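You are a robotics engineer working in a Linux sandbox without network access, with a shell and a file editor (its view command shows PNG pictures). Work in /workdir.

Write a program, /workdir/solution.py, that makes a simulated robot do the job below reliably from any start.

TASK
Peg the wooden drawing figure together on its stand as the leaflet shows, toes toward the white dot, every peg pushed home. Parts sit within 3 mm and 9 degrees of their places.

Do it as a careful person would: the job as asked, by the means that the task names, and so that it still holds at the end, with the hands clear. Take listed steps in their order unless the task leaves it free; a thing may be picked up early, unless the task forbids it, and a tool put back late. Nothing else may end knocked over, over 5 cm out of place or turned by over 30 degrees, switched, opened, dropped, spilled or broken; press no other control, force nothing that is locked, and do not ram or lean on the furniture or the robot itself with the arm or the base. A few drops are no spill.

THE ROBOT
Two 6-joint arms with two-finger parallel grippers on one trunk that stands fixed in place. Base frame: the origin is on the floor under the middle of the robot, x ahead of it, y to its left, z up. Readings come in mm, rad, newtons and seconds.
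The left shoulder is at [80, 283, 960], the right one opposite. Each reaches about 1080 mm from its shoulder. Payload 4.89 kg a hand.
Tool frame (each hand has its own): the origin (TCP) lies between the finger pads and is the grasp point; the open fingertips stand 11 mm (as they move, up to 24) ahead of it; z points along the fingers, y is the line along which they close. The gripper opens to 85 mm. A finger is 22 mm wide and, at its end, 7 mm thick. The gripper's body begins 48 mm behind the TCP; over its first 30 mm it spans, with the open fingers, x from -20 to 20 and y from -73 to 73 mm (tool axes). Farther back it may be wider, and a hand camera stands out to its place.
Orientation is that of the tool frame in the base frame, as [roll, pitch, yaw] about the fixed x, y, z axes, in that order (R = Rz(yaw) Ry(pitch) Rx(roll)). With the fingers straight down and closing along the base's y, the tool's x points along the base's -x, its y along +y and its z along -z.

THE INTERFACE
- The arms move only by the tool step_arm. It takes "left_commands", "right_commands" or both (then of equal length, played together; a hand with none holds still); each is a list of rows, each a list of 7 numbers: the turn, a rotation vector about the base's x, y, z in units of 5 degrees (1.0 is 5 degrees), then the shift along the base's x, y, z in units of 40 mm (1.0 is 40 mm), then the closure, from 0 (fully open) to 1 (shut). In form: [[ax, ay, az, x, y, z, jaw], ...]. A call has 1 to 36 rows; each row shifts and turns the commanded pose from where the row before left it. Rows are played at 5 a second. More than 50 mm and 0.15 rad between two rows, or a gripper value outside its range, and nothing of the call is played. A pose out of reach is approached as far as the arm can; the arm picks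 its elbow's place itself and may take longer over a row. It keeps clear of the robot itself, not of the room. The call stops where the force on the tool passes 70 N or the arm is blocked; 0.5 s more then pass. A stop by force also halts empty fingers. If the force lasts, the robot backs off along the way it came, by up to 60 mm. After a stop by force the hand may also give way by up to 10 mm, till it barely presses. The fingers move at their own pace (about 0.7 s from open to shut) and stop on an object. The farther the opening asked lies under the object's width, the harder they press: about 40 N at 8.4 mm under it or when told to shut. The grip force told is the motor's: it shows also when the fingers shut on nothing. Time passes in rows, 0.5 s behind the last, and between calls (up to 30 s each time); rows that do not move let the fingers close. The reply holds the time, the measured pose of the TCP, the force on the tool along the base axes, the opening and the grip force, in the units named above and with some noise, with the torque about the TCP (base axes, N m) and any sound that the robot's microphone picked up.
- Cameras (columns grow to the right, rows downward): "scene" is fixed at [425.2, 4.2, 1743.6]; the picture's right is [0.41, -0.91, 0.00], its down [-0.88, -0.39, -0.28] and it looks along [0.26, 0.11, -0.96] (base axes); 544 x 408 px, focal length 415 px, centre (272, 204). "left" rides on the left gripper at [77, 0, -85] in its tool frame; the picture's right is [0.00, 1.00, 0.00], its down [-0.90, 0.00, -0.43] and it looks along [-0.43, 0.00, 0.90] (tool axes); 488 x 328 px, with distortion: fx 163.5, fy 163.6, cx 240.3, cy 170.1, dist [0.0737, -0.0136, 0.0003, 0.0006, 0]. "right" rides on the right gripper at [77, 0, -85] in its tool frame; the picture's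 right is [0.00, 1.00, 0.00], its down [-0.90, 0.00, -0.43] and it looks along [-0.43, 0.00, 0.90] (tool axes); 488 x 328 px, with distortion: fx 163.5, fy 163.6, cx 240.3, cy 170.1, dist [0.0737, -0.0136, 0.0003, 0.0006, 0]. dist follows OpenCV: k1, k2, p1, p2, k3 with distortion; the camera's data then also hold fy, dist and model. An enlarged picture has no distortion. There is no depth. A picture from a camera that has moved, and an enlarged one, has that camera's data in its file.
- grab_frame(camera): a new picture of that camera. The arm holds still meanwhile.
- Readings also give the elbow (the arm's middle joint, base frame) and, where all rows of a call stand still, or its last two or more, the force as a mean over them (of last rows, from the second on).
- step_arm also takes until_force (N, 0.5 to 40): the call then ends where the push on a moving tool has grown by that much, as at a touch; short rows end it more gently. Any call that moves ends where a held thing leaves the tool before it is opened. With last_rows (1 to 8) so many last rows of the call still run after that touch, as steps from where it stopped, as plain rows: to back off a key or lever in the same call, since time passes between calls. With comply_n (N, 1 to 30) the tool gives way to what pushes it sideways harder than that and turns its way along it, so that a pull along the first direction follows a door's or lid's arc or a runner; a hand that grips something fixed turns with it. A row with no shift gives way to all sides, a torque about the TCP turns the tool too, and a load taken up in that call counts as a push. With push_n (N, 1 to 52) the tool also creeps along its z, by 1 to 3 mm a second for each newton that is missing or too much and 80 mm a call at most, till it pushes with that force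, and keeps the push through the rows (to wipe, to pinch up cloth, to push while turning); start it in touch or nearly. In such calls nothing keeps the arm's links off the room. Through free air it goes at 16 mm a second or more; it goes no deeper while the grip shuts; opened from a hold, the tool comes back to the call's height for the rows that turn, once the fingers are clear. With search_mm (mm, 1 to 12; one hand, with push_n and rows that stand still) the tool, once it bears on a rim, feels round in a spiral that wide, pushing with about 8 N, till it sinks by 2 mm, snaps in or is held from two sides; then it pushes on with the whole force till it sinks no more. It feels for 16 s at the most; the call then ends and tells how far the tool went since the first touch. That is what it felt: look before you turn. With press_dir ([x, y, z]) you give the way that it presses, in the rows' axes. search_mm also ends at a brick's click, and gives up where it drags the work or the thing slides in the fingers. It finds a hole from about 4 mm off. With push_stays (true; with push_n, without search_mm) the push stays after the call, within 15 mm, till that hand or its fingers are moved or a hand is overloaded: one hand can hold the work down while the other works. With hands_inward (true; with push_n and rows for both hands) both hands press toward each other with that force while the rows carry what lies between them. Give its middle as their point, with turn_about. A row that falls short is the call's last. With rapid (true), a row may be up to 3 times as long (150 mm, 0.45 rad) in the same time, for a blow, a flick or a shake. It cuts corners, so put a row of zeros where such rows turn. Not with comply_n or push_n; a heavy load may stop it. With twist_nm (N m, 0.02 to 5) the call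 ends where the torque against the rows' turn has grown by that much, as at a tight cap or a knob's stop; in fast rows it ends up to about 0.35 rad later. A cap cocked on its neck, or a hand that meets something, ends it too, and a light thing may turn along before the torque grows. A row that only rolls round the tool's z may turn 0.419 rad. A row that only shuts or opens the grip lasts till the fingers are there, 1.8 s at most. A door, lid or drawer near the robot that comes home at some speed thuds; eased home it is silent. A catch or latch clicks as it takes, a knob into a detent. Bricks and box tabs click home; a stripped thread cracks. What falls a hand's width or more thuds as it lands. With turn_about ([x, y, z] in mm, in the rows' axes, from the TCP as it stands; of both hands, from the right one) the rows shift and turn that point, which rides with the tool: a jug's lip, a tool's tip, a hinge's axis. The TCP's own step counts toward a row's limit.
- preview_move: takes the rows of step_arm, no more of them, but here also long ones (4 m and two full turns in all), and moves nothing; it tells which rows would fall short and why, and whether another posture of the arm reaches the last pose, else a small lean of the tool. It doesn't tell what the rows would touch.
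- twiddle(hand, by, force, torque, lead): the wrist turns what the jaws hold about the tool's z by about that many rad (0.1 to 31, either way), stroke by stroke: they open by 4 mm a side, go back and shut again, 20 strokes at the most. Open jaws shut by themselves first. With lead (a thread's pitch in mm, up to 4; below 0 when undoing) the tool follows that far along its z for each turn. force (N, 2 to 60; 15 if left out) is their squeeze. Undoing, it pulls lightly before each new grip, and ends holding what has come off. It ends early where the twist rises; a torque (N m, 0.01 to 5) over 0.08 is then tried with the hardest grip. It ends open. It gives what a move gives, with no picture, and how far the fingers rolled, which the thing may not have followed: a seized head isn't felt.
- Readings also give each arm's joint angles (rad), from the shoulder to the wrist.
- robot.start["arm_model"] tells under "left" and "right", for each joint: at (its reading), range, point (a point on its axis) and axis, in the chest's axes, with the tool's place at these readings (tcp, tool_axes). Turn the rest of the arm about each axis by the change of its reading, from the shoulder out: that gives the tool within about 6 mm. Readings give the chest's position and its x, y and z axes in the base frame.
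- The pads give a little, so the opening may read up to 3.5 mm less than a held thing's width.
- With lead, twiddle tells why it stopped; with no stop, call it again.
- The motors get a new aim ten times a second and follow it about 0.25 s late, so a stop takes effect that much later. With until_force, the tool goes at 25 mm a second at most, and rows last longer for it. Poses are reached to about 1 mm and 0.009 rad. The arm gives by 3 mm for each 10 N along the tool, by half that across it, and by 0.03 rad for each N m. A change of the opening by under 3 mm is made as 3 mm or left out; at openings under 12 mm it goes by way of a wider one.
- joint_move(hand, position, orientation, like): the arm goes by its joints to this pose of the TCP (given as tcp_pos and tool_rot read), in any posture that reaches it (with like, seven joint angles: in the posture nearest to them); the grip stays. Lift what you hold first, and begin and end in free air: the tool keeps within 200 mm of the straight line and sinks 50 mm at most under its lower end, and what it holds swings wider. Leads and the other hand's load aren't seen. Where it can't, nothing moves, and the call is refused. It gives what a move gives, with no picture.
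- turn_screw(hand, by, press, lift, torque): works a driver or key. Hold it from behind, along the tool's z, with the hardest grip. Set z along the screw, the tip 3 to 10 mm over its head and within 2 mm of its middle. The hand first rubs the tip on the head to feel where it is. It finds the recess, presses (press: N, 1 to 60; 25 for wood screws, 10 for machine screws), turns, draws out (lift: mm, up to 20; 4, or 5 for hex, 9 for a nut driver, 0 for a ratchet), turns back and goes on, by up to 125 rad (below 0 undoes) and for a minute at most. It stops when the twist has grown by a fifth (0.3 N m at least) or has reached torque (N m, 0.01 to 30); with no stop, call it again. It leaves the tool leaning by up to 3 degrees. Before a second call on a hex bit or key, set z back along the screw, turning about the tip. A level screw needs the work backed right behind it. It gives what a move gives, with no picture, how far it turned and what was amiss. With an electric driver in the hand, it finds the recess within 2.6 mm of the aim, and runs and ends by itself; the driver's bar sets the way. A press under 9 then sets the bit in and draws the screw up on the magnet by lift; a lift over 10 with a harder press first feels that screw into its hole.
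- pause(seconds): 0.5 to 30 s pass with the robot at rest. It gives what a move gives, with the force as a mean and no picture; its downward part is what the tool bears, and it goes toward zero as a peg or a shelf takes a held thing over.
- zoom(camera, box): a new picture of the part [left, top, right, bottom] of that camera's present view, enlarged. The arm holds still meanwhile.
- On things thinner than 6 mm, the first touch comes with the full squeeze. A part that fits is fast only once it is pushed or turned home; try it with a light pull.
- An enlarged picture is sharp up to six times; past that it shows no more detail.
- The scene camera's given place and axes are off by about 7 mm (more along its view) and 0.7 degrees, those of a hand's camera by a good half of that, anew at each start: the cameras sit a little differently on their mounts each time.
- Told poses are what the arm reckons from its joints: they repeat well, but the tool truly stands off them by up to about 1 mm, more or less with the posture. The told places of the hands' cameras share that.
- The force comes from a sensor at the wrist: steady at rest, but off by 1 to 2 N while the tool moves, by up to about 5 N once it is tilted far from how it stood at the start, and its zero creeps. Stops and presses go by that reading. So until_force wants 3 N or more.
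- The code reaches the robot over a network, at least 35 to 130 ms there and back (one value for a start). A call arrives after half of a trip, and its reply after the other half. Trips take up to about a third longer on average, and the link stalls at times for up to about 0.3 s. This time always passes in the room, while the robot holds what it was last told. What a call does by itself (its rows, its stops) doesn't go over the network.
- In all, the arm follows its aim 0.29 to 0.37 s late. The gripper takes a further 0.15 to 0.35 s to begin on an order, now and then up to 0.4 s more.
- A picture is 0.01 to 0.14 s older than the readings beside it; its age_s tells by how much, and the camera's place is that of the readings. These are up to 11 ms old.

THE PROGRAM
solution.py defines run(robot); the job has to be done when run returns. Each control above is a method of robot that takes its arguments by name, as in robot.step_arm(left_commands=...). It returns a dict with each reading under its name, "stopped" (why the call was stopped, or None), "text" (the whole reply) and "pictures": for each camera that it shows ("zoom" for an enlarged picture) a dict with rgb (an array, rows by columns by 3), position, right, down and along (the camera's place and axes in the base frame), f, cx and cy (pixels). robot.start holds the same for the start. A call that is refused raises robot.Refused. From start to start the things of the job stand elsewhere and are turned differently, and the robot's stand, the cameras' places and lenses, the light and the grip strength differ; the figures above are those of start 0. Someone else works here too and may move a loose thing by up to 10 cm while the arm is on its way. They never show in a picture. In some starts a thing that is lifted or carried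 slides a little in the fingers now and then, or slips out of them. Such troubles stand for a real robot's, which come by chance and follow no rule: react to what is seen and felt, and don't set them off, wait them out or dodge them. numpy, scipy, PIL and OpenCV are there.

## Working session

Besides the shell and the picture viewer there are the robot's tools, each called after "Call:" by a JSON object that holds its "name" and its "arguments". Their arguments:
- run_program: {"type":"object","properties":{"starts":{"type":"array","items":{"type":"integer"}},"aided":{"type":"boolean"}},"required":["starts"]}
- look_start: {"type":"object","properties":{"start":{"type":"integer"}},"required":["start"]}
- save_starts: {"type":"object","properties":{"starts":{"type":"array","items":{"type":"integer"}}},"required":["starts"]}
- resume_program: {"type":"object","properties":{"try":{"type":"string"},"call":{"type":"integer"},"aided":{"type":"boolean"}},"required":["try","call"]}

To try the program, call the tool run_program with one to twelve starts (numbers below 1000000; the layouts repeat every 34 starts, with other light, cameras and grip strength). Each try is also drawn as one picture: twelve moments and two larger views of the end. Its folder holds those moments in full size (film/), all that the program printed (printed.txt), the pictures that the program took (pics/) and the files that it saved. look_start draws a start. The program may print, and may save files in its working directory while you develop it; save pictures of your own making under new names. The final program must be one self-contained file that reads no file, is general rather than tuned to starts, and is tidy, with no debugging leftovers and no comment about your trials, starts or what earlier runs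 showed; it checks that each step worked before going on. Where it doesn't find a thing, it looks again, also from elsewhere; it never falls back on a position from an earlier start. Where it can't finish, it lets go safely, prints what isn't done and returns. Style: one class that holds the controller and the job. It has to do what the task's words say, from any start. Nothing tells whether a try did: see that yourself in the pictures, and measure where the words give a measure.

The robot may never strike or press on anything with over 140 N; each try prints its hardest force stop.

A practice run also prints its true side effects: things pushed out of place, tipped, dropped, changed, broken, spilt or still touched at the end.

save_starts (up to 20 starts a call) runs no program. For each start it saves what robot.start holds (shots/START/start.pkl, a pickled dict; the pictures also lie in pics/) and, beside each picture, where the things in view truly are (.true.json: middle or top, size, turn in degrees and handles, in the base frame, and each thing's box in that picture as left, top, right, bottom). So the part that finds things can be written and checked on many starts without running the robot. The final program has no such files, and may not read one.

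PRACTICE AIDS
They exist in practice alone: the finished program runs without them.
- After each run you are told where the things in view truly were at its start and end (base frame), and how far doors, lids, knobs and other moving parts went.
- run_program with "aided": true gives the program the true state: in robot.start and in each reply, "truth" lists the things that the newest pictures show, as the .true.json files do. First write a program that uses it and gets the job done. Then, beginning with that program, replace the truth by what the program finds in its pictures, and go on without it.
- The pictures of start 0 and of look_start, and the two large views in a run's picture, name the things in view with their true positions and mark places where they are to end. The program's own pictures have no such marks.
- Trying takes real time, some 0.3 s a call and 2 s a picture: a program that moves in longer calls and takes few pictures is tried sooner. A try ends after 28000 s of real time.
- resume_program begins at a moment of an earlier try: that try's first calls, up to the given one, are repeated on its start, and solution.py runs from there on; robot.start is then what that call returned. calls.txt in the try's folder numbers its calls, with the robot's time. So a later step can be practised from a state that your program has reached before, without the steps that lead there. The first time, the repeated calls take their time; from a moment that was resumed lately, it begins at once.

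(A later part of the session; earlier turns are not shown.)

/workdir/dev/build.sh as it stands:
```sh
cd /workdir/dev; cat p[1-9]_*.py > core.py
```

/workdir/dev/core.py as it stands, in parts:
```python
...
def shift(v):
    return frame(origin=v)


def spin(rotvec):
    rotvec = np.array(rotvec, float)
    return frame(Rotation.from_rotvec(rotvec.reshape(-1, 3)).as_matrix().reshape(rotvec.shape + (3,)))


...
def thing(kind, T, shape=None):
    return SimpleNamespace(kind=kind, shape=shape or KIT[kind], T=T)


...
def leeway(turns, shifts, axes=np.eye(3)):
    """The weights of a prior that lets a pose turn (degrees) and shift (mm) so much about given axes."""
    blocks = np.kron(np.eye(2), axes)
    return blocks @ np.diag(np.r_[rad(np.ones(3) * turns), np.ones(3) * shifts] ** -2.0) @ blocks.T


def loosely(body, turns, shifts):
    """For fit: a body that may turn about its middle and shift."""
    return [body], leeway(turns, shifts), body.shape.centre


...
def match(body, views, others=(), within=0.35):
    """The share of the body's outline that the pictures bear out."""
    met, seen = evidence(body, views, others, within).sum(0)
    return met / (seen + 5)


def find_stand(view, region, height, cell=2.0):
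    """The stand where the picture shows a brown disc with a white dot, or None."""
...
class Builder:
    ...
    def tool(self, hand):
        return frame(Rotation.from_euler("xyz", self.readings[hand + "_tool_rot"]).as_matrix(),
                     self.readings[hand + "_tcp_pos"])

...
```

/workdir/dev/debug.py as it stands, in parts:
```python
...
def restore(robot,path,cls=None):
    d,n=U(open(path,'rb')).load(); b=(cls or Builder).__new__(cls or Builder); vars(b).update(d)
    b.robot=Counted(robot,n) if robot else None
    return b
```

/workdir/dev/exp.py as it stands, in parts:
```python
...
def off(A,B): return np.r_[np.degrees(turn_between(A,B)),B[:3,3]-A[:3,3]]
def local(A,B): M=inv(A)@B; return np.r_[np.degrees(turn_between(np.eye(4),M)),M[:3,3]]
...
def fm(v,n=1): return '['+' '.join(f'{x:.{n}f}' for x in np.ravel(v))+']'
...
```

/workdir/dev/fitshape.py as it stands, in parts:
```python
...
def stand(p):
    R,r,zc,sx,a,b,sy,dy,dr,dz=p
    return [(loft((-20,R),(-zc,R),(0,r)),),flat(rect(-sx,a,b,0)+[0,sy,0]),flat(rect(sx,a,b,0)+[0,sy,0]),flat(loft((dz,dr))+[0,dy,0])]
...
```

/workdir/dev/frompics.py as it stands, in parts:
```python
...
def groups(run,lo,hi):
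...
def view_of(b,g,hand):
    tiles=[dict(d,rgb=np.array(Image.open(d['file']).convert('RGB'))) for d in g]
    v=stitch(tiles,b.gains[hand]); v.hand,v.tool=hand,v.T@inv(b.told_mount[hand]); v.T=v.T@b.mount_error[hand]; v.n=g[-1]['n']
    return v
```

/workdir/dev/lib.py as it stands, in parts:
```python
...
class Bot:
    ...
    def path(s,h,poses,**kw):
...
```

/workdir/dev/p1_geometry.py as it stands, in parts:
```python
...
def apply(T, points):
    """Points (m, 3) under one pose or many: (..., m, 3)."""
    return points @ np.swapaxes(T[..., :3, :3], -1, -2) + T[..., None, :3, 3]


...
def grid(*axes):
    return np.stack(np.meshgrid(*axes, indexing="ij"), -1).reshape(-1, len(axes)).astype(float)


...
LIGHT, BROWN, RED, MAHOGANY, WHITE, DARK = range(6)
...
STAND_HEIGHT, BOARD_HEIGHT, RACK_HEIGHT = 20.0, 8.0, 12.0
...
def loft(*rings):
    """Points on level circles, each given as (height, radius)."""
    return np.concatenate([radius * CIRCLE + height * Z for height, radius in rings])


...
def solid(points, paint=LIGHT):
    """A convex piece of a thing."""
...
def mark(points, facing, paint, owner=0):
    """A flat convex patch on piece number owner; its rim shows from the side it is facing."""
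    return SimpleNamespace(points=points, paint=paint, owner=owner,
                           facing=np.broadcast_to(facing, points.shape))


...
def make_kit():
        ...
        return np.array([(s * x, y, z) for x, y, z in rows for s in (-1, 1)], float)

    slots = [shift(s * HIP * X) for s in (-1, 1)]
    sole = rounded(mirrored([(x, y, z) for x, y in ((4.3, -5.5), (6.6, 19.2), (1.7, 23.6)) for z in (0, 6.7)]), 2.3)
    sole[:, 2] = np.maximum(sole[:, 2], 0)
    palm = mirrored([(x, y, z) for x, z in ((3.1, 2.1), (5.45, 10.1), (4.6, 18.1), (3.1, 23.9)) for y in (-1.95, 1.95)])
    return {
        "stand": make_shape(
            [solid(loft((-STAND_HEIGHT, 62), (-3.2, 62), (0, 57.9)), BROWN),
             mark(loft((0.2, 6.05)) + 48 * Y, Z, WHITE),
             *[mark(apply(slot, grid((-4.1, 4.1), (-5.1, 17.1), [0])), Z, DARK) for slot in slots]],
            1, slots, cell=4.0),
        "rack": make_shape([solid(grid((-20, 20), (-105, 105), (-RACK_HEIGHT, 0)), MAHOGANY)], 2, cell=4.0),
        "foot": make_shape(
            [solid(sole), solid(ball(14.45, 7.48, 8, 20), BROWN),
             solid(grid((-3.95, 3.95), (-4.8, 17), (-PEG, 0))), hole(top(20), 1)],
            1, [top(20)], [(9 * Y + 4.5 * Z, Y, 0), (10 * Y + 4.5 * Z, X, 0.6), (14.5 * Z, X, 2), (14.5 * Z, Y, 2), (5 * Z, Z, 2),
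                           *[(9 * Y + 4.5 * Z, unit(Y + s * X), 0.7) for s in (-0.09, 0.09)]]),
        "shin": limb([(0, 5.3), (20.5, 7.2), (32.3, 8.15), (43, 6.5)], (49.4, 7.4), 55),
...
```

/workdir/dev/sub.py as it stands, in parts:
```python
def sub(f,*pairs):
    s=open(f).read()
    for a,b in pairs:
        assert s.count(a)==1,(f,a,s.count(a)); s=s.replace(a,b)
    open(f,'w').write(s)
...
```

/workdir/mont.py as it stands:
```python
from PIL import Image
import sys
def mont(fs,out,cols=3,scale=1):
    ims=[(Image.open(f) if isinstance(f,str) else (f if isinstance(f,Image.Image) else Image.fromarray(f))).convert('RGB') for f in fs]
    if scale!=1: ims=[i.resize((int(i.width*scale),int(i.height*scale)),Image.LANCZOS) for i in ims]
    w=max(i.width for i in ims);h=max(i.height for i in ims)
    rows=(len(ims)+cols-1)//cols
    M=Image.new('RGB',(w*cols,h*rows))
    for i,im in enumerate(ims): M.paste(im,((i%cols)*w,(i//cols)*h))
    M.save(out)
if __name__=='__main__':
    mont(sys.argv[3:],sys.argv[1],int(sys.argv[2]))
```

```bash
cd /workdir; sed -n 261,500p dev/p7_job.py; cat dev/exp.py
```

```text
        """Pushes the held part into its socket; if it does not go in, draws it back and tells so."""
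        hand, axis = grip.hand, self.socket(grip)[:3, 2]
        beyond = 1.6 if axis[2] > 0.95 else 0.9
        self.arrive(hand, shift((PEG + 2.5) * axis) @ self.seated(grip), 5)
        for _ in range(3):
            stopped = self.line(hand, shift(-beyond * axis) @ self.seated(grip), 1.6, until_force=4)
            self.measure(grip, stopped)
            aside, out, _ = self.misfit(grip)
            if aside < 1.8 and -1.2 < out < 0.9:
                return True
            if aside > 1.8 or not 0 < out < 7:
                break
        self.line(hand, shift((LIFT - max(out, 0)) * axis) @ self.tool(hand), 3)
        return False

    def square_up(self, grip):
        """With the held part pegged in, turns the pelvis or the chest to face as the stand does."""
        if grip.part.kind not in ("pelvis", "chest", "upper arm", "forearm", "hand"):
            return
        trunk = next((body for body in self.figure if body.kind == "chest"), grip.part)
        for _ in range(3):
            across = self.stand.T[:2, :2].T @ trunk.T[:2, 0]
            turn = -np.arctan(across[1] / across[0])
            self.log("square", np.degrees(turn))
            if abs(turn) < rad(0.6):
                break
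            motion = nudged(np.eye(4), np.r_[turn * Z, 0, 0, 0], trunk.T[:3, 3])
            self.line(grip.hand, motion @ self.tool(grip.hand), 1.5)
            for body in self.carried_by(trunk):
                body.T = motion @ body.T
            self.measure(grip, "square")

    def peg_in(self, grip):
        """Brings the held part to the figure, pegs it in, lets go and checks that it sits."""
        hand, part = grip.hand, grip.part
        self.carry(grip)
        for _ in range(3):
            grip.offsets = [inv(parent.T) @ grip.target for parent in grip.parents]
            self.arrive(hand, shift(17 * grip.site.way_out) @ self.seated(grip), 8)
            self.sight(grip)
            if self.push_home(grip):
                break
            grip.target = self.socket(grip)
        else:
            raise Setback(f"the {part.kind} does not go into its hole")
        self.square_up(grip)
        seat = self.held[hand][1]
        self.let_go(grip)
        views = self.look_at_joint(grip, [hand, OTHER[hand]])
        self.fit_scene(views, part)
        aside, out, turn = self.misfit(grip)
        sureness = match(part, views, self.bodies(), 0.5)
        self.log("seat", grip, views, sureness)
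        if sureness < 0.35 or aside > 2.5 or out > 8:
            self.figure_in_doubt = True
        elif out > 1.2 or turn > rad(5):
            self.arrive(hand, part.T @ inv(seat), 5)
            self.set_fingers(hand, 0)
            self.held[hand] = (part, inv(self.tool(hand)) @ part.T)
            self.line(hand, self.seated(grip), 1.5, until_force=4)
            self.let_go(grip)
            self.figure_in_doubt = True
        if part.shape.fold == 0:
            model = grip.parents[0].T @ grip.upright
            part.T = frame((swing(model[:3, 2], part.T[:3, 2]) @ model)[:3, :3], part.T[:3, 3])
        part.parents, part.offset = grip.parents, grip.upright
        self.figure.append(part)

    # ------------------------------------------------------------ checking the figure

    def free_hands(self):
        return [hand for hand in SIDE if self.held[hand] is None]

    def follow_stand(self):
        """Makes sure where the stand is, and moves the figure with it."""
        centre, views = self.stand.T[:3, 3], []
        region = np.stack([centre[:2] - 200, centre[:2] + 200])
        for hand in (self.free_hands() * 4)[:4]:
            self.travel(OTHER[hand], PARKED)
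            if self.go_and_watch(hand, centre + 130 * CIRCLE[::4], Z, self.figure, (), views, (330, 400), steep=0.8):
                views.append(self.photo(hand, centre + 180 * CIRCLE, 3.0, 4))
                if match(self.stand, views[-1:], self.figure, 1.2) > 0.6:
                    return
                stand = find_stand(views[-1], region, centre[2])
                if stand is not None:
                    fit([loosely(stand, [0.01, 0.01, 5], [3, 3, 0.01])], views[-1:], (3, 2, 1))
                    motion = stand.T @ inv(self.stand.T)
                    for body in self.figure:
                        body.T = motion @ body.T
        if not views or match(self.stand, views, self.figure, 1.2) < 0.4:
            raise Setback("the stand cannot be made out")

    def inspect(self):
        """Looks the figure over from several sides; what is not on it any more counts as missing again."""
        self.follow_stand()
        points = np.concatenate([apply(body.T, body.shape.corners) for body in self.figure])
        targets, views = points[ConvexHull(points).vertices], []
        for hand in (self.free_hands() * 3)[:3]:
            if self.go_and_watch(hand, thinned(targets, 90), Z, self.figure, views, views, (280, 340, 400)):
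                views.append(self.close_up(hand, self.figure, most=9))
        if len(views) < 2:
            raise Setback("the figure cannot be seen from enough sides")
        fit(self.play_in_figure(), views, (5, 4, 3, 2, 1.5, 1, 0.7), self.bodies(),
            [([view], leeway(0.06, 0.5)) for view in views])
        there = [body for body in self.figure[1:] if match(body, views, self.bodies(), 0.7) > 0.4]
        gone = [body for body in self.figure[1:] if not any(among(one, there) for one in self.carried_by(body))]
        self.log("inspect", views, gone)
        self.figure = [body for body in self.figure if not among(body, gone)]
        self.last_seen += [middle(body) for body in gone[:1]]
        self.figure_in_doubt = False

    # ------------------------------------------------------------ the job

    def next_step(self):
        placed = [body.kind for body in self.figure]
        return next(((kind, parent) for kind, count, parent in STEPS if placed.count(kind) < count), None)

    def find_missing(self, needed):
        """Looks for parts that went missing; gives up only if none of the needed kind turns up."""
        while self.last_seen:
            around = self.last_seen.pop()
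            if self.missing():
                self.search(around)
        for _ in range(3):
            if needed in self.missing():
                self.search()
        if not any(part.kind == needed for part in self.loose):
            raise LookupError(f"no {needed} was found")

    def add(self, kind, parent):
        """Pegs one part of the kind into the figure, or first puts one where it can be gripped for that."""
        self.find_missing(kind)
        grip = self.choose(kind, parent)
        self.log("grip", grip)
        if np.isfinite(grip.cost):
            grip.upright = inv(grip.parents[0].T) @ grip.socket
            self.take(grip)
            self.peg_in(grip)
        else:
            detour = self.plan_detour(grip.part, grip.site)
            self.log("detour", detour)
            if detour is None:
                self.lose(grip.part)
                raise Setback(f"there is no way to grip the {kind}")
            self.take(detour)
            self.lay_down(detour)

    def put_aside(self, hand):
        """Lays down what the hand holds, if it still holds it."""
        self.rest()
        part = self.held_part(hand)
        if self.gap(hand) < 3:
            self.held[hand] = None
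            self.lose(part)
            self.figure_in_doubt |= norm(middle(part)[:2] - self.stand.T[:2, 3]) < 160
            return
        if self.figure_in_doubt:
            self.inspect()
        self.travel(OTHER[hand], PARKED)
        self.find_in_hand(self.grip, [self.close_up(hand, [self.held_part(hand)], margin=14)])
        grip = self.plan_rest(part, None, self.present_hold(self.grip))
        if grip is None:
            raise Setback(f"there is no place to put the {part.kind} down")
        self.lay_down(grip)

    def withdraw(self):
        """Gets both hands empty and out of the way."""
        for hand in SIDE:
            if self.held[hand]:
                self.put_aside(hand)
        for hand in sorted(SIDE, key=lambda one: -norm(self.tool(one)[:2, 3])):
            self.travel(hand, PARKED)

    def advance(self):
        """Does the next thing that is to do; tells whether the figure stands whole and checked."""
        if any(self.held.values()):
            self.withdraw()
        elif self.board is None:
            self.withdraw()
            self.survey(self.calibrate())
        elif self.figure_in_doubt:
            self.inspect()
        elif self.next_step():
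            self.add(*self.next_step())
        else:
            self.inspect()
            return self.next_step() is None
        return False

    def work(self):
        """Builds the figure, taking setbacks as they come, and leaves with empty hands."""
        trouble, most_placed, in_vain = None, 0, 0
        while in_vain < PATIENCE:
            try:
                if self.advance():
                    trouble = None
                    break
            except LookupError as error:
                trouble = error
                break
            except (Setback, self.robot.Refused) as error:
                trouble = error
                self.log("SETBACK", error)
            in_vain = 0 if len(self.figure) > most_placed else in_vain + 1
            most_placed = max(most_placed, len(self.figure))
            self.log("step")
        for _ in range(3):
            try:
                self.withdraw()
                break
            except (Setback, self.robot.Refused) as error:
                trouble = trouble or error
        placed = [body.kind for body in self.figure]
        left = [kind for kind, count, _ in STEPS for _ in range(count - placed.count(kind))]
        if left or trouble:
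            print(f"Not done: {', '.join(left) or 'the last check'} ({trouble or 'no way was found'}).")
        else:
            print("The figure stands whole on its stand.")


def run(robot):
    Builder(robot).work()
from debug import *
sys.path.insert(0,'/workdir')
from mont import mont
def off(A,B): return np.r_[np.degrees(turn_between(A,B)),B[:3,3]-A[:3,3]]
def local(A,B): M=inv(A)@B; return np.r_[np.degrees(turn_between(np.eye(4),M)),M[:3,3]]
def tilt(T): return int(np.degrees(np.arccos(np.clip(T[2,2],-1,1))))
def fm(v,n=1): return '['+' '.join(f'{x:.{n}f}' for x in np.ravel(v))+']'
def describe(g):
    if g is None or not np.isfinite(g.cost): return 'none'
    H=g.hold; lean=np.degrees(np.arccos(np.clip(-H.tool[2,2],-1,1))); c=point(inv(H.tool),H.contact)
    return f'{g.part.kind} at{fm(middle(g.part),0)} t{tilt(g.part.T)}>{tilt(g.target)} {g.hand[0]}{lean:.0f}/w{H.width:.0f}/d{fingertip(H.width)-c[2]:.0f}/x{c[0]:.0f}={g.cost:.1f}'
COUNT=[0]
def say(b,*a): print(f"{b.robot.n} t{b.readings['time']:.0f}",*a,file=open('log.txt','a'))
def pic(b,tag,views,bodies,centre,r=42):
    os.makedirs('dbg',exist_ok=True)
    ims=[draw(v,bodies,b.bodies(),crop=(centre,r,300)) for v in views]
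    cv2.imwrite(f'dbg/{b.robot.n:04d}_{tag}.jpg',np.concatenate(ims,1)[...,::-1])
def log(b,what,*a):
    if what in('grip','detour'): say(b,what.upper(),describe(a[0]))
    elif what in('look','held'):
        part,view,m,T0=a; say(b,' ',what,f'{m:.2f}',fm(local(T0,part.T)),*([f'gap {b.gap(view.hand)}'] if what=='held' else [])); pic(b,what,[view],[part],middle(part))
    elif what in('sight','depth','seat'):
        g,views=a[:2]; S=b.socket(g); extra=[fm(p,0) for p in a[2]] if what=='sight' else [str(x)[:17] if not isinstance(x,float) else round(x,2) for x in a[2:]]
        if what=='depth': extra.append(fm(b.readings[g.hand+'_force']))
        say(b,' ',what,fm(local(S,g.part.T)),*extra); pic(b,what,views,b.figure+[g.part],S[:3,3]+6*S[:3,2])
        if os.path.exists('/workdir/KEEP'): P(open(f'dbg/{b.robot.n:04d}_{what}.pkl','wb')).dump(([pack(v) for v in views],b.figure,g.part))
    elif what=='step':
        checkpoint(b,f'{b.robot.n}')
        if os.path.exists('/workdir/STOP'): raise SystemExit
    elif what=='inspect':
        views,gone=a; S=b.stand.T
        say(b,' inspect gone',[g.kind for g in gone],' '.join(f'{p.kind}:{match(p,views,b.bodies(),.7):.2f}' for p in b.figure))
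        for p in b.figure[1:]:
            m=local(p.parents[0].T@p.offset,p.T); say(b,'    ',p.kind,fm(m),fm(point(inv(S),middle(p))))
        os.makedirs('dbg',exist_ok=True); c=np.mean([middle(p) for p in b.figure],0)
        cv2.imwrite(f'dbg/{b.robot.n:04d}_inspect.jpg',np.concatenate([draw(v,b.figure,b.bodies(),crop=(c,200,600)) for v in views],1)[...,::-1])
        P(open(f'dbg/{b.robot.n:04d}_inspect.pkl','wb')).dump(([pack(v) for v in views],b.figure,None))
    else: say(b,' ',what,*[round(x,2) if isinstance(x,float) else str(x)[:90] for x in a])
Builder.log=log
def resume(robot,path):
    b=restore(robot,path)
    for k,v in dict(last_seen=[],doubted=ORIGIN,figure_in_doubt=False,grip=None).items():
        if not hasattr(b,k): setattr(b,k,v)
    return b
def fresh(robot): return Builder(Counted(robot))
```

```bash
cd /workdir; cat dev/sub.py; cat dev/debug.py; cat dev/t_viewerr.py; cat dev/frompics.py; cat dev/refit.py; cat dev/fit_stand.py
```

```text
def sub(f,*pairs):
    s=open(f).read()
    for a,b in pairs:
        assert s.count(a)==1,(f,a,s.count(a)); s=s.replace(a,b)
    open(f,'w').write(s)
def between(f,a,b,new):
    s=open(f).read(); assert s.count(a)==1,(f,a,s.count(a)); i=s.index(a); j=s.index(b,i) if b else len(s)
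    open(f,'w').write(s[:i]+new+s[j:])
"""dev harness: records the calls, draws overlays"""
import os, sys, time, pickle
os.environ['OMP_NUM_THREADS']=os.environ['OPENBLAS_NUM_THREADS']='1'
import numpy as np, cv2
import core
from core import *
cv2.setNumThreads(1)
np.set_printoptions(suppress=True,precision=2,linewidth=170)
def draw(view,bodies,others=(),scale=1,crop=None,reach=None):
    im=view.image.copy(); im[view.free==0]=(im[view.free==0]*.6+[60,0,60]).astype(np.uint8)
    o=np.zeros(2)
    if crop is not None:
        c=project(view,crop[0][None])[0]; h=crop[1]*pixels_per_mm(view,crop[0]); scale=crop[2]/2/h; o=c-h
    im=cv2.warpAffine(im,np.c_[np.eye(2)*scale,-o*scale],(crop[2],crop[2]) if crop is not None else (int(im.shape[1]*scale),int(im.shape[0]*scale)),flags=cv2.INTER_CUBIC)
    for b in bodies:
        rim=outline(b,view,list(bodies)+list(others))
        if rim is None: continue
        off,ql=find_edges(view,rim,max(.7,2/rim.scale)); good=(ql>.15)&(abs(off)<max(1,.35*rim.scale))
        for p,g in zip((project(view,rim.points)-o)*scale,good): cv2.circle(im,(int(p[0]*16),int(p[1]*16)),12,(0,255,255) if g else (255,0,255),-1,cv2.LINE_AA,4)
    return im
def pack(view):
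    d=dict(vars(view)); d['image']=cv2.imencode('.png',view.image)[1]; d['free']=cv2.imencode('.png',view.free)[1]; return d
def unpack(d):
    v=SimpleNamespace(**d); v.image=cv2.imdecode(d['image'],-1); v.free=cv2.imdecode(d['free'],-1); return v
class Counted:
    """robot wrapper: counts the calls, logs them"""
    def __init__(s,robot,n=0): s.r=robot; s.n=n; s.start=robot.start; s.Refused=robot.Refused; s.log=open('calls.log','a')
    def __getattr__(s,k):
        f=getattr(s.r,k)
        def g(**kw):
            s.n+=1; r=f(**kw)
            if k!='zoom': print(s.n,k,{a:(len(v) if a.endswith('commands') else v) for a,v in kw.items()},r.get('time'),r.get('stopped'),file=s.log,flush=True)
            return r
        return g
class P(pickle.Pickler):
    def persistent_id(s,o):
        for k,v in KIT.items():
            if o is v: return k
class U(pickle.Unpickler):
    def persistent_load(s,k): return KIT[k]
def checkpoint(b,tag):
    d={k:v for k,v in vars(b).items() if k!='robot'}
    P(open(f'ck_{tag}.pkl','wb')).dump((d,b.robot.n if b.robot else 0)); print('ck',tag,b.robot.n,file=open('ck.txt','a'))
def restore(robot,path,cls=None):
    d,n=U(open(path,'rb')).load(); b=(cls or Builder).__new__(cls or Builder); vars(b).update(d)
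    b.robot=Counted(robot,n) if robot else None
    return b
from refit import *
import glob
for s in (1,7,17):
    run=f'/workdir/runs/019_start{s}'
    ck=sorted(glob.glob(run+'/ck_*.pkl'),key=lambda f:int(f.split('_')[-1][:-4]))[0]; b=restore(None,ck)
    print(s,[fm(local(np.eye(4),b.mount_error[h])) for h in SIDE])
    seen=set()
    for f in sorted(glob.glob(run+'/dbg/*_sight.pkl'))[:9]:
        views,fig,part=U(open(f,'rb')).load()
        for v in map(unpack,views):
            key=tuple(v.tool[:3,3].round(1))
            if key in seen: continue
            seen.add(key); T0=v.tool@b.mount(v.hand); best=[]
            for d in grid((-2,0,2),(-2,0,2),[0]):
                v.T=T0@shift(d); fit([([b.stand],leeway(1e-3,1e-3),ORIGIN)],[v],(3,2,1.5,1,.7,.5),[part],[([v],leeway(.4,3))]); best.append((match(b.stand,[v],[part],.5),v.T))
            m,v.T=max(best,key=lambda e:e[0]); c=b.stand.T[:3,3]
            print('  ',f[-14:-10],v.hand[0],f'm{m:.2f}','dist',int(norm(T0[:3,3]-c)),'el',int(np.degrees(np.arcsin(unit(T0[:3,3]-c)[2]))),'cam',fm(local(T0,v.T),2),'at stand',fm(point(T0@inv(v.T),c)-c))
from debug import *
import json, glob
from PIL import Image
def groups(run,lo,hi):
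    out=[]
    for f in sorted(glob.glob(f'/workdir/runs/{run}/pics/*_zoom.json'),key=lambda f:int(os.path.basename(f).split('_')[0])):
        n=int(os.path.basename(f).split('_')[0])
        if lo<=n<=hi:
            d=json.load(open(f)); d['file']=f[:-4]+'png'; d['n']=n
            if out and n==out[-1][-1]['n']+1 and norm(np.array(d['position'])-out[-1][-1]['position'])<1: out[-1].append(d)
            else: out.append([d])
    return out
def view_of(b,g,hand):
    tiles=[dict(d,rgb=np.array(Image.open(d['file']).convert('RGB'))) for d in g]
    v=stitch(tiles,b.gains[hand]); v.hand,v.tool=hand,v.T@inv(b.told_mount[hand]); v.T=v.T@b.mount_error[hand]; v.n=g[-1]['n']
    return v
"""dev: joint fit of shape parameters and poses. scenes: NS(views, body, others, prior(6x6) )"""
from exp import *
def light_shape(pieces,old):
    s=SimpleNamespace(**vars(old)); s.pieces=pieces; return s
def refit(build,x,sig,scenes,reaches,kind,verbose=True):
    x0=np.array(x,float); x=x0.copy(); n=len(x); size=n+6*len(scenes)
    prior=np.zeros((size,size)); prior[:n,:n]=np.diag(np.array(sig,float)**-2.)
    for k,s in enumerate(scenes): prior[n+6*k:n+6*k+6,n+6*k:n+6*k+6]=s.prior
    total=np.zeros(size)
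    for reach in reaches:
        pieces=build(x); alts=[build(x+.05*e) for e in np.eye(n)]; alts2=[build(x-.05*e) for e in np.eye(n)]
        S,M,W,Wd=[],[],[],[]
        for k,s in enumerate(scenes):
            s.body.shape=light_shape(pieces,KIT[kind])
            for v in s.views:
                rim=outline(s.body,v,s.others,2.5)
                if rim is None: continue
                offs,q=find_edges(v,rim,reach)
                loc=(rim.points-v.T[:3,3])@v.T[:3,:3]
                push=np.c_[rim.normals,-(rim.normals*loc[:,:2]).sum(1)/loc[:,2]]*v.f/loc[:,2:]
                out=push@v.T[:3,:3].T; own=out@s.body.T[:3,:3]
                sl=np.zeros((len(loc),size)); sl[:,n+6*k:n+6*k+6]=np.c_[cross(rim.points-s.body.T[:3,3],out),out]
                for p in np.unique(rim.pieces):
                    r=rim.pieces==p
                    for j in range(n): sl[r,j]=((own[r]@alts[j][p].points.T).max(1)-(own[r]@alts2[j][p].points.T).max(1))/.1
                S.append(sl);M.append(offs);W.append(q*rim.lengths/(1+(.3*rim.scale)**2)/3*4);Wd.append(np.full(len(loc),max(.4*reach*rim.scale,.8)))
        S,M,W,Wd=map(np.concatenate,(S,M,W,Wd)); step=np.zeros(size)
        for slack in (3,2,1.4,1,1,1):
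            t=S.T*W/(1+((S@step-M)/(Wd*slack))**2)**2; H=t@S+prior
            step=np.linalg.solve(H,t@M-prior@total)
        total+=step; x=x+step[:n]
        for k,s in enumerate(scenes): s.body.T=nudged(s.body.T,step[n+6*k:n+6*k+6],s.body.T[:3,3])
    for s in scenes: s.body.shape=light_shape(build(x),KIT[kind])
    if verbose: print('x',fm(x,2),'\nsd',fm(np.sqrt(np.diag(inv(H))[:n]),2),'\nmatch',fm([match(s.body,s.views,s.others,.35) for s in scenes],2))
    return x
from refit import *
import glob
def build(x):
    slots=[shift(s*x[8]*X) for s in (-1,1)]
    return [solid(loft((x[0],x[9]),(x[0]+1.5,62),(x[1],62),(0,x[2])),BROWN),mark(loft((x[10],x[3]))+x[4]*Y,Z,WHITE),*[mark(apply(sl,grid((-x[5],x[5]),(x[6],x[7]),[0])),Z,DARK) for sl in slots]]
x=[-17.7,-3.2,57.9,6.05,48,4.1,-5.1,17.1,12.5,61.8,.2]
sc=[]
for s in (1,6,7,17):
    run=f'/workdir/runs/019_start{s}'; seen=set()
    for f in sorted(glob.glob(run+'/dbg/*_sight.pkl'))[:14]:
        views,fig,part=U(open(f,'rb')).load()
        if part.kind!='foot': continue
        for v in map(unpack,views[1:]):
            key=tuple((v.tool[:3,3]/5).round())
            if key in seen: continue
            seen.add(key); best=[]
            for d in grid((-3,0,3),(-3,0,3),[0]):
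                body=thing('stand',shift(d)@fig[0].T,light_shape(build(x),KIT['stand']))
                fit([loosely(body,.4,4)],[v],(4,3,2,1.5,1),[part]+fig[1:]); best.append((match(body,[v],[part]+fig[1:],.7),body))
            m,body=max(best,key=lambda e:e[0])
            if m>.55: sc.append(SimpleNamespace(views=[v],body=body,others=[part]+fig[1:],prior=leeway(.3,3)))
x=refit(build,x,[1.5]*11,sc,(1.5,1,1,.7,.7,.5,.5),'stand')
ims=[draw(s.views[0],[s.body],s.others,scale=600/max(s.views[0].image.shape)) for s in sc[::max(1,len(sc)//6)][:6]]
mont(ims,'/workdir/v.png',2)
```

```bash
cd /workdir; cat runs/019_start6/log.txt | cut -c1-200
```

```text
183 t178 GRIP foot at[880 275 753] t0>0 l0/w16/d3/x8=3.5
189 t220   look 0.86 [-0.5 0.2 0.2 0.3 -0.1 -0.3]
204 t241   held 0.87 [3.2 0.6 -0.5 0.2 0.2 -1.6] gap 16.6
215 t251   sight [-2.4 0.2 0.0 -0.2 0.2 18.4] [92 111 52 63] [93 107 255 404]
224 t257   depth [0.2 0.2 -0.1 -0.2 -0.3 0.1] None [-0.4 0.5 3.1]
233 t263   seat [-0.9 1.0 -0.1 -0.3 -0.4 0.5] 0.87
233 t263 GRIP foot at[690 99 753] t0>0 l0/w33/d6/x-0=1.9
238 t275   look 0.91 [-0.7 -0.3 -0.1 0.0 -0.0 -0.4]
254 t297   held 0.87 [0.4 0.6 -0.8 0.1 0.8 -0.9] gap 33.7
267 t315   sight [-0.0 -1.1 0.8 0.2 0.0 18.0] [116 140 61 100] [69 77 184 383]
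276 t326   sight [0.7 -1.0 1.5 0.4 0.1 18.0] [120 140 63 100 72 98] [70 77 190 381 161 254]
285 t331   depth [-0.1 -0.1 0.1 0.1 -0.2 9.3] stopped in row 5  [0.4 -0.1 -0.6]
301 t353   sight [-0.2 0.3 -0.3 0.0 0.1 17.5] [119 143 56 96] [68 75 172 378]
310 t367   sight [0.2 1.0 -1.3 -0.1 0.1 17.4] [118 142 58 96 76 103] [69 75 171 378 165 257]
319 t372   depth [-0.4 -0.6 -0.3 0.2 -0.2 9.4] stopped in row 5  [0.1 -0.6 -0.3]
332 t391   sight [-0.4 -0.4 1.2 -0.1 0.2 17.1] [116 142 58 102] [65 73 171 376]
342 t407   sight [-0.0 -0.5 2.2 0.1 0.4 17.1] [119 142 59 101 70 101] [66 73 170 376 163 254]
353 t414   depth [0.1 -0.1 0.3 0.4 -0.1 9.5] stopped in row 5  [0.6 -0.2 -0.8]
354 t416   SETBACK the foot does not go into its hole
364 t438   held 0.85 [-0.3 0.5 -0.3 0.3 -0.2 -0.4] gap 33.7
372 t449   look 0.91 [-0.4 0.5 0.4 -0.4 -0.1 -1.0]
373 t453 GRIP foot at[690 89 751] t0>0 l0/w33/d6/x-0=2.0
377 t460   look 0.90 [-0.1 0.0 -0.0 -0.1 0.1 -0.0]
389 t477   held 0.87 [0.2 0.4 -0.3 0.6 0.4 0.5] gap 33.7
403 t500   sight [-0.1 -1.3 0.3 -1.6 0.6 18.4] [112 136 60 97] [72 78 188 385]
411 t510   sight [-0.2 -1.1 0.0 -1.0 0.5 17.7] [116 137 61 97 50 84] [72 78 158 383 226 400]
420 t515   depth [0.0 -0.4 -0.7 0.2 -0.1 9.2] stopped in row 5  [0.5 -0.1 -0.5]
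435 t531   sight [-0.2 0.1 1.1 -0.1 -0.2 17.2] [116 140 55 96] [65 73 172 373]
443 t542   sight [-0.1 0.1 1.3 -0.1 -0.2 17.2] [118 141 56 97 49 83] [65 73 172 373 224 400]
452 t550   depth [0.5 0.1 -0.4 0.0 0.1 0.6] None [-0.1 0.0 3.4]
459 t556   seat [-0.8 -0.7 1.0 0.4 -0.4 0.3] 0.87
459 t556 GRIP shin at[926 -213 777] t0>1 r15/w16/d17/x0=0.8
468 t576   look 0.91 [0.1 -0.3 -0.0 -0.7 -0.3 0.7]
480 t592   held 0.83 [0.6 -0.2 -0.0 -0.1 -0.4 -0.9] gap 15.2
489 t599   sight [-0.2 0.2 0.7 1.3 0.1 17.5] [62 68 48 54] [96 105 95 125]
500 t607   depth [-0.1 -0.2 0.4 0.3 -0.1 0.2] stopped in row 10 [-0.7 -0.1 1.1]
509 t613   seat [0.4 -1.3 0.6 0.0 -0.1 -0.1] 0.88
509 t613 GRIP shin at[734 412 777] t0>0 l0/w16/d10/x-0=1.0
516 t627   look 0.95 [-0.0 -0.2 0.0 0.1 0.1 0.0]
531 t646   held 0.91 [-0.2 0.3 0.0 -0.2 0.3 -0.6] gap 15.5
544 t662   sight [0.1 -0.3 0.1 1.5 -0.6 18.2] [94 106 51 57] [117 126 80 106]
553 t668   depth [0.5 -0.4 -0.3 0.1 -0.1 -0.1] None [0.2 -0.8 3.0]
562 t674   seat [1.1 -0.1 -0.2 -0.1 -0.1 -0.2] 0.93
562 t674 GRIP none
562 t674 DETOUR thigh at[890 411 747] t85>88 l90/w70/d5/x-6=7.1
572 t697   look 0.92 [0.2 -0.1 0.0 -0.1 0.2 -0.1]
584 t717   SETBACK the left arm was stopped on its way: stopped in row 1 (left hand): the held thing left the
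610 t743  inspect gone [] stand:0.51 foot:0.80 foot:0.77 shin:0.92 shin:0.92
610 t743      foot [-1.2 0.3 -0.2 0.2 -0.4 0.4] [-12.2 5.9 5.1]
610 t743      foot [-0.9 -0.8 0.6 0.5 -0.4 0.3] [12.9 5.9 5.1]
610 t743      shin [0.7 0.9 0.0 0.2 0.1 -0.1] [13.0 0.1 48.3]
610 t743      shin [1.0 -0.1 -0.0 -0.0 -0.2 -0.1] [-12.1 -0.1 48.4]
664 t785 GRIP thigh at[691 68 748] t85>0 l75/w21/d4/x3=1.9
669 t796   look 0.97 [-0.2 0.3 0.1 -0.3 -0.3 -0.6]
685 t817   held 0.84 [0.2 0.4 -0.1 -1.3 -0.1 0.6] gap 20.0
696 t827   sight [-0.3 -1.0 0.4 1.7 -0.2 15.5] [84 107 142 150] [91 121 124 137]
705 t833   depth [0.4 -0.1 -0.1 0.1 0.3 0.1] stopped in row 9  [-0.6 -0.4 -0.8]
714 t839   seat [0.4 -0.1 -0.3 0.1 0.3 0.0] 0.79
714 t839 GRIP none
714 t839 DETOUR thigh at[697 -202 747] t85>88 r90/w70/d5/x-6=6.0
720 t856   look 0.04 [-0.1 0.2 0.0 -0.3 -0.2 0.0]
720 t856   SETBACK the thigh is not where it was
774 t886 GRIP thigh at[682 -176 747] t85>0 r45/w21/d4/x6=2.2
780 t901   look 0.87 [0.0 -0.0 0.0 0.4 0.5 -0.2]
790 t916   SETBACK the right arm was stopped on its way: stopped in row 8 (right hand): the held thing left t
```

```bash
cd /workdir; ls runs/019_start6 | head -40; tail -12 runs/019_start6/calls.txt | cut -c1-260; grep -n "^57[0-9]\|^58[0-9]" runs/019_start6/calls.txt | cut -c1-220; tail -5 runs/019_start6/printed.txt | cut -c1-300
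```

```text
calls.log
calls.txt
ck.txt
ck_183.pkl
ck_233.pkl
ck_354.pkl
ck_373.pkl
ck_459.pkl
ck_509.pkl
ck_562.pkl
ck_584.pkl
ck_586.pkl
ck_610.pkl
ck_714.pkl
ck_720.pkl
ck_790.pkl
ck_792.pkl
dbg
film
film.png
log.txt
pics
printed.txt
solution.py
1161 1184.3 s step_arm
1162 1185.4 s pause
1163 1185.5 s zoom
1164 1185.6 s zoom
1165 1185.7 s zoom
1166 1185.9 s zoom
1167 1186.0 s zoom
1168 1186.1 s zoom
1169 1186.2 s zoom
1170 1186.4 s zoom
1171 1186.5 s zoom
1172 1201.8 s step_arm
570:570 697.3 s pause
571:571 697.5 s zoom
572:572 697.6 s zoom
573:573 698.6 s step_arm
574:574 699.5 s step_arm
575:575 700.5 s step_arm
576:576 703.2 s step_arm
577:577 704.2 s step_arm
578:578 705.1 s step_arm
579:579 706.1 s step_arm
580:580 708.3 s step_arm
581:581 709.4 s pause
582:582 711.2 s step_arm
583:583 715.9 s step_arm
584:584 716.6 s step_arm
585:585 717.7 s pause
586:586 722.3 s step_arm
587:587 726.7 s step_arm
588:588 727.8 s pause
589:589 728.0 s zoom
Not done: thigh, pelvis, waist, chest, neck, head, beret, upper arm, upper arm, forearm, forearm, hand, hand (no thigh was found).
```

```bash
cd /workdir; grep "^57[3-9] \|^58[0-9] \|^78[0-9] \|^79[0-5] " runs/019_start6/calls.log | cut -c1-300; ls runs/019_start6/film; python - <<'E'
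import sys; sys.path.insert(0,'dev')
from exp import *
for c in (584,790):
    b=restore(None,f'runs/019_start6/ck_{c}.pkl')
    print(c,{h:fm(b.tool(h)[:3,3]) for h in SIDE},b.readings['text'][:600])
    print(fm(b.board[:3,3]),fm(b.stand.T[:3,3]))
E
```

```text
573 step_arm {'left_commands': 1} 698.6 None
574 step_arm {'left_commands': 1} 699.5 None
575 step_arm {'left_commands': 1} 700.5 None
576 step_arm {'left_commands': 9, 'until_force': 5} 703.2 None
577 step_arm {'left_commands': 1} 704.2 None
578 step_arm {'left_commands': 1} 705.1 None
579 step_arm {'left_commands': 1} 706.1 None
580 step_arm {'left_commands': 1} 708.3 None
581 pause {'seconds': 0.5} 709.4 None
582 step_arm {'left_commands': 5} 711.2 None
583 step_arm {'left_commands': 19} 715.9 None
584 step_arm {'left_commands': 3} 716.6 stopped in row 1 (left hand): the held thing left the tool; the commanded pose is now the measured one
585 pause {'seconds': 0.5} 717.7 None
586 step_arm {'left_commands': 19} 722.3 None
587 step_arm {'left_commands': 13} 726.7 None
588 pause {'seconds': 0.5} 727.8 None
781 step_arm {'right_commands': 1} 902.0 None
782 step_arm {'right_commands': 9, 'until_force': 5} 904.8 None
783 step_arm {'right_commands': 1} 905.7 None
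784 step_arm {'right_commands': 1} 906.7 None
785 step_arm {'right_commands': 1} 907.6 None
786 step_arm {'right_commands': 1} 909.2 None
787 pause {'seconds': 0.5} 910.3 None
788 step_arm {'right_commands': 5} 912.0 None
789 step_arm {'right_commands': 4} 913.9 None
790 step_arm {'right_commands': 23} 916.0 stopped in row 8 (right hand): the held thing left the tool; the commanded pose is now the measured one
791 pause {'seconds': 0.5} 917.1 None
792 step_arm {'right_commands': 11} 920.2 None
793 step_arm {'right_commands': 19} 926.0 None
794 pause {'seconds': 0.5} 927.1 None
00_0s.png
01_41s.png
02_77s.png
03_116s.png
04_176s.png
05_278s.png
06_384s.png
07_546s.png
08_747s.png
09_881s.png
10_1037s.png
11_1202s.png
584 {'left': '[705.1 87.2 912.1]', 'right': '[500.1 -507.2 1127.2]'} time: 716.6
left_tcp_pos: [705.1, 87.2, 912.1]
left_tool_rot: [3.128, 0.007, 0.556]
left_force: [0.6, -0.3, 0.2]
left_wrist_torque: [0.05, 0.08, -0.02]
left_finger_gap: 19.6
left_finger_force: 0.3
left_joint angles: [0.286, 0.627, 0.0, 1.339, 1.972, 1.557, -2.299]
left_elbow: [296.9, 343.0, 1304.1]
right_tcp_pos: [500.1, -507.2, 1127.2]
right_tool_rot: [-3.142, 0.0, -3.141]
right_force: [0.4, -0.4, -0.1]
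right_wrist_torque: [0.05, 0.06, 0.03]
right_finger_gap: 31.8
right_finger_force: 0.1
right_joint angles: [-0.499, -0.152, 0.0, 1.751, 1.6, 1.571, -0.497]
right_elbow: [7.0, -383.1, 1380.1]
le
[820.5 99.6 737.3] [850.5 99.5 757.5]
790 {'left': '[500.1 507.4 1126.9]', 'right': '[760.1 -166.1 930.8]'} time: 916.0
left_tcp_pos: [500.1, 507.4, 1126.9]
left_tool_rot: [3.14, -0.002, -3.136]
left_force: [0.7, -0.6, -0.5]
left_wrist_torque: [0.1, 0.1, -0.02]
left_finger_gap: 36.3
left_finger_force: 0.1
left_joint angles: [-0.499, -0.148, 0.0, 1.749, 1.599, 1.573, -0.494]
left_elbow: [8.0, 384.2, 1379.9]
right_tcp_pos: [760.1, -166.1, 930.8]
right_tool_rot: [2.515, 0.347, -2.662]
right_force: [-1.2, -0.2, 0.3]
right_wrist_torque: [-0.04, -0.14, -0.1]
right_finger_gap: 0.0
right_finger_force: 32.5
right_joint angles: [-0.052, 0.635, 0.0, 1.41, 1.967, 0.869, -0.675]
right_elbow: [311.9, -426.0, 1302
[820.5 99.6 737.3] [851.1 99.3 757.3]
```

View /workdir/runs/019_start6/film.png

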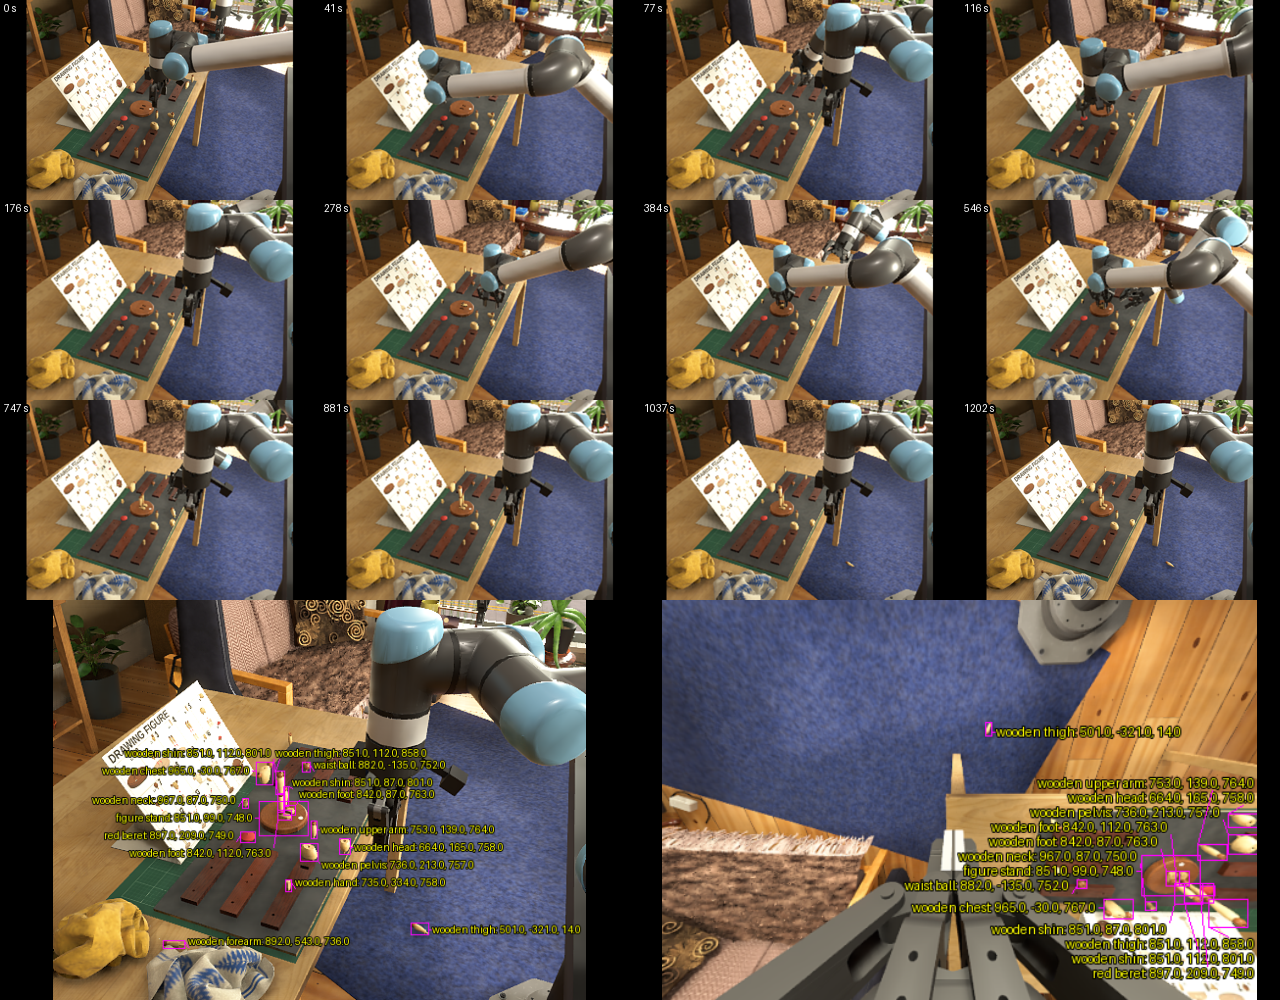

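```bash
cd /workdir
python - <<'E'
import sys; sys.path.insert(0,'dev')
from sub import *
sub('dev/p1_geometry.py',("""            [solid(loft((-STAND_HEIGHT, 62), (-3.2, 62), (0, 57.9)), BROWN),
             mark(loft((0.2, 6.05)) + 48 * Y, Z, WHITE),
             *[mark(apply(slot, grid((-4.1, 4.1), (-5.1, 17.1), [0])), Z, DARK) for slot in slots]],""",
"""            [solid(loft((-16.1, 62.1), (-3.05, 62.1), (0, 58.2)), BROWN),
             mark(loft((0.28, 6.1)) + 48.1 * Y, Z, WHITE),
             *[mark(apply(slot, grid((-4.13, 4.13), (-5.13, 17.13), [0])), Z, DARK) for slot in slots]],"""))
E
sh dev/build.sh; cd dev; cat > t_calib.py <<'E'
from frompics import *
from exp import *
import glob
def calib(s,run='019'):
    r=f'{run}_start{s}'
    ck=sorted(glob.glob(f'/workdir/runs/{r}/ck_*.pkl'),key=lambda f:int(f.split('_')[-1][:-4]))[0]; b=restore(None,ck)
    gs=groups(r,0,b_n(ck))
    return b,gs
def b_n(ck): return int(ck.split('_')[-1][:-4])
if __name__=='__main__':
    b,gs=calib(17)
    for g in gs: print(g[0]['n'],len(g),fm(g[0]['position'],0),int(g[0]['f']),g[0].get('camera'),)
    print(gs[0][0].keys())
E
python t_calib.py
```

```text
6 2 [560 91 1099] 267 None
11 1 [823 136 985] 418 None
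15 1 [802 184 1111] 710 None
18 1 [857 294 945] 471 None
23 1 [736 123 952] 452 None
28 1 [739 221 923] 510 None
33 1 [810 244 967] 452 None
38 1 [803 136 979] 418 None
43 1 [755 43 945] 530 None
48 1 [796 111 975] 435 None
52 1 [761 64 1094] 649 None
55 1 [857 -22 945] 452 None
60 1 [710 152 930] 575 None
63 1 [738 52 923] 510 None
68 1 [810 27 965] 452 None
72 1 [804 136 979] 434 None
75 1 [734 191 945] 510 None
80 2 [541 130 1002] 462 None
83 4 [541 130 1002] 476 None
89 6 [540 371 1001] 462 None
98 6 [561 593 1003] 473 None
107 6 [698 461 1032] 454 None
115 9 [877 574 1001] 610 None
127 9 [878 296 1000] 602 None
139 6 [719 131 1033] 454 None
149 9 [876 -34 1055] 532 None
160 9 [874 -343 1006] 587 None
172 9 [706 -201 1034] 467 None
dict_keys(['position', 'right', 'down', 'along', 'f', 'cx', 'cy', 'age_s', 'file', 'n'])
```

```bash
cd /workdir/dev; cat > t_calib.py <<'E'
from frompics import *
from exp import *
import glob
def b_n(ck): return int(ck.split('_')[-1][:-4])
def load(s,run='019'):
    r=f'{run}_start{s}'
    ck=sorted(glob.glob(f'/workdir/runs/{r}/ck_*.pkl'),key=b_n)[0]; b=restore(None,ck)
    hands={}
    for l in open(f'/workdir/runs/{r}/calls.log'):
        w=l.split()
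        if w[1]=='step_arm': hands[int(w[0])]='left' if 'left_commands' in l else 'right'
    gs=groups(r,0,b_n(ck)); old=dict(b.mount_error); b.mount_error={h:np.eye(4) for h in SIDE}; b.gains={h:np.ones(3) for h in SIDE}
    gs=[g for g in gs if len(g)==1]
    views=[view_of(b,g,hands[max(k for k in hands if k<g[0]['n'])]) for g in gs]
    return b,views,old
if __name__=='__main__':
  for s in map(int,sys.argv[1:]):
    b,vs,old=load(s); guess=b.stand.T[:3,3]; around=np.stack([guess[:2]-100,guess[:2]+100])
    views,stands=[],[]
    for v in vs:
        st=find_stand(v,around,guess[2])
        if st is not None: views.append(v); stands.append(st)
    by_hand = {hand: [view for view in views if view.hand == hand] for hand in SIDE}
    system = np.concatenate([np.c_[np.eye(3), -view.T[:3, :3] * (view.hand == "left"),-view.T[:3, :3] * (view.hand == "right")] for view in views])
    rough = np.linalg.lstsq(system, np.concatenate([stand.T[:3, 3] for stand in stands]), rcond=None)[0]
    for view in views: view.T = view.T @ shift(rough[3:6] if view.hand == "left" else rough[6:])
    toes = np.median([stand.T[:2, 1] for stand in stands], 0)
    stand = thing("stand", shift(rough[:3]) @ spin(np.arctan2(-toes[0], toes[1]) * Z))
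    fit([loosely(stand, [0.01, 0.01, 5], 5)], views, (4, 3, 2, 1.5, 1, 1),mounts=[(by_hand[hand], leeway(0.5, 5)) for hand in SIDE])
    print(s,len(views),'stand',fm(stand.T[:3,3]),'old',fm(b.stand.T[:3,3]),'rough',fm(rough))
    for h,seen in by_hand.items():
        print(' ',h,'new',fm(local(np.eye(4),inv(seen[0].tool @ b.told_mount[h]) @ seen[0].T),2),'old',fm(local(np.eye(4),old[h]),2))
        for v in seen:
            st=thing('stand',stand.T); m=match(st,[v],within=.5); fit([loosely(st,.3,3)],[v],(3,2,1.5,1,.7))
            print('    ',f'{m:.2f} {match(st,[v],within=.5):.2f}',fm(local(v.T,st.T)[3:]-local(v.T,stand.T)[3:],2),fm(off(stand.T,st.T)[:3],2))
E
python t_calib.py 17 1
```

```text
17 16 stand [883.6 133.0 757.1] old [882.5 133.4 757.8] rough [883.2 133.4 757.8 0.8 -1.4 2.8 -2.2 -1.4 4.4]
  left new [0.31 0.26 -0.50 2.24 0.54 2.93] old [0.07 -0.14 -0.05 3.34 -1.26 1.35]
     0.73 0.96 [0.44 -0.28 -0.00] [0.00 0.17 0.20]
     0.96 0.97 [-0.05 0.01 0.40] [0.07 -0.09 0.11]
     0.26 0.96 [-1.02 2.03 0.82] [-0.02 0.08 0.09]
     0.85 0.99 [-0.36 0.15 -0.08] [-0.02 -0.01 0.10]
     0.51 0.97 [-0.71 0.83 -0.21] [-0.05 0.02 0.12]
     0.91 0.96 [0.12 0.05 -0.02] [0.09 0.30 0.15]
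     0.11 0.99 [6.89 0.93 -3.18] [-0.10 0.15 0.14]
     0.06 0.99 [7.23 1.20 -3.44] [0.10 0.08 0.12]
     0.11 0.98 [6.72 1.21 -3.35] [0.07 0.05 0.08]
  right new [-0.15 0.09 -0.20 -4.04 -2.73 5.91] old [-0.97 0.70 0.05 -7.35 -7.14 4.27]
     0.07 0.95 [-5.17 0.06 4.14] [-0.00 0.16 0.13]
     0.09 0.98 [-5.32 -0.62 3.71] [0.02 -0.02 0.01]
     0.92 0.99 [0.29 -0.07 0.32] [-0.02 0.01 -0.10]
     0.98 0.99 [0.03 -0.17 0.45] [-0.08 -0.06 -0.11]
     0.95 0.96 [-0.05 -0.11 -0.06] [-0.07 -0.02 -0.09]
     0.94 0.99 [-0.14 -0.06 -0.18] [0.04 -0.18 -0.04]
     0.96 0.99 [-0.04 0.20 -0.12] [0.02 -0.15 -0.11]
1 16 stand [688.8 53.8 757.6] old [688.8 53.8 758.2] rough [689.2 56.4 756.7 0.1 -1.3 8.6 -0.4 1.5 1.8]
  left new [-0.17 -0.19 -0.05 -0.18 0.03 15.45] old [-0.21 -0.23 -0.15 0.08 -0.16 15.38]
     0.96 0.96 [-0.08 -0.03 -0.11] [0.03 0.03 0.04]
     0.95 0.96 [-0.01 -0.07 0.24] [0.05 -0.02 0.03]
     0.82 0.90 [0.04 0.39 0.05] [0.04 -0.01 0.04]
     0.87 0.88 [-0.11 -0.03 -0.18] [0.07 -0.03 0.00]
     0.91 0.92 [-0.19 0.24 -0.43] [0.07 -0.06 0.03]
     0.87 0.94 [0.22 -0.01 -0.03] [0.10 0.05 0.01]
     0.10 0.18 [-0.32 2.49 0.81] [-0.05 -0.01 0.01]
     0.08 0.18 [0.12 2.88 0.54] [-0.01 -0.01 -0.00]
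     0.11 0.78 [-0.31 1.58 19.62] [0.17 0.30 -0.06]
  right new [-0.60 0.07 0.20 -1.48 -3.41 -7.03] old [-0.60 0.17 -0.07 -1.98 -3.23 -6.96]
     0.08 0.30 [-0.98 -3.65 -5.87] [-0.02 0.00 0.03]
     0.11 0.44 [1.10 0.15 -8.65] [0.01 -0.07 -0.03]
     0.97 0.98 [0.04 0.26 -0.13] [-0.02 0.01 -0.04]
     0.93 0.93 [0.02 -0.00 -0.07] [0.02 0.02 -0.04]
     0.91 0.97 [0.06 -0.25 -0.43] [0.01 0.02 0.05]
     0.87 0.93 [-0.41 -0.13 0.28] [0.14 0.05 -0.05]
     0.92 0.93 [0.06 -0.02 0.11] [0.10 0.04 -0.01]
```

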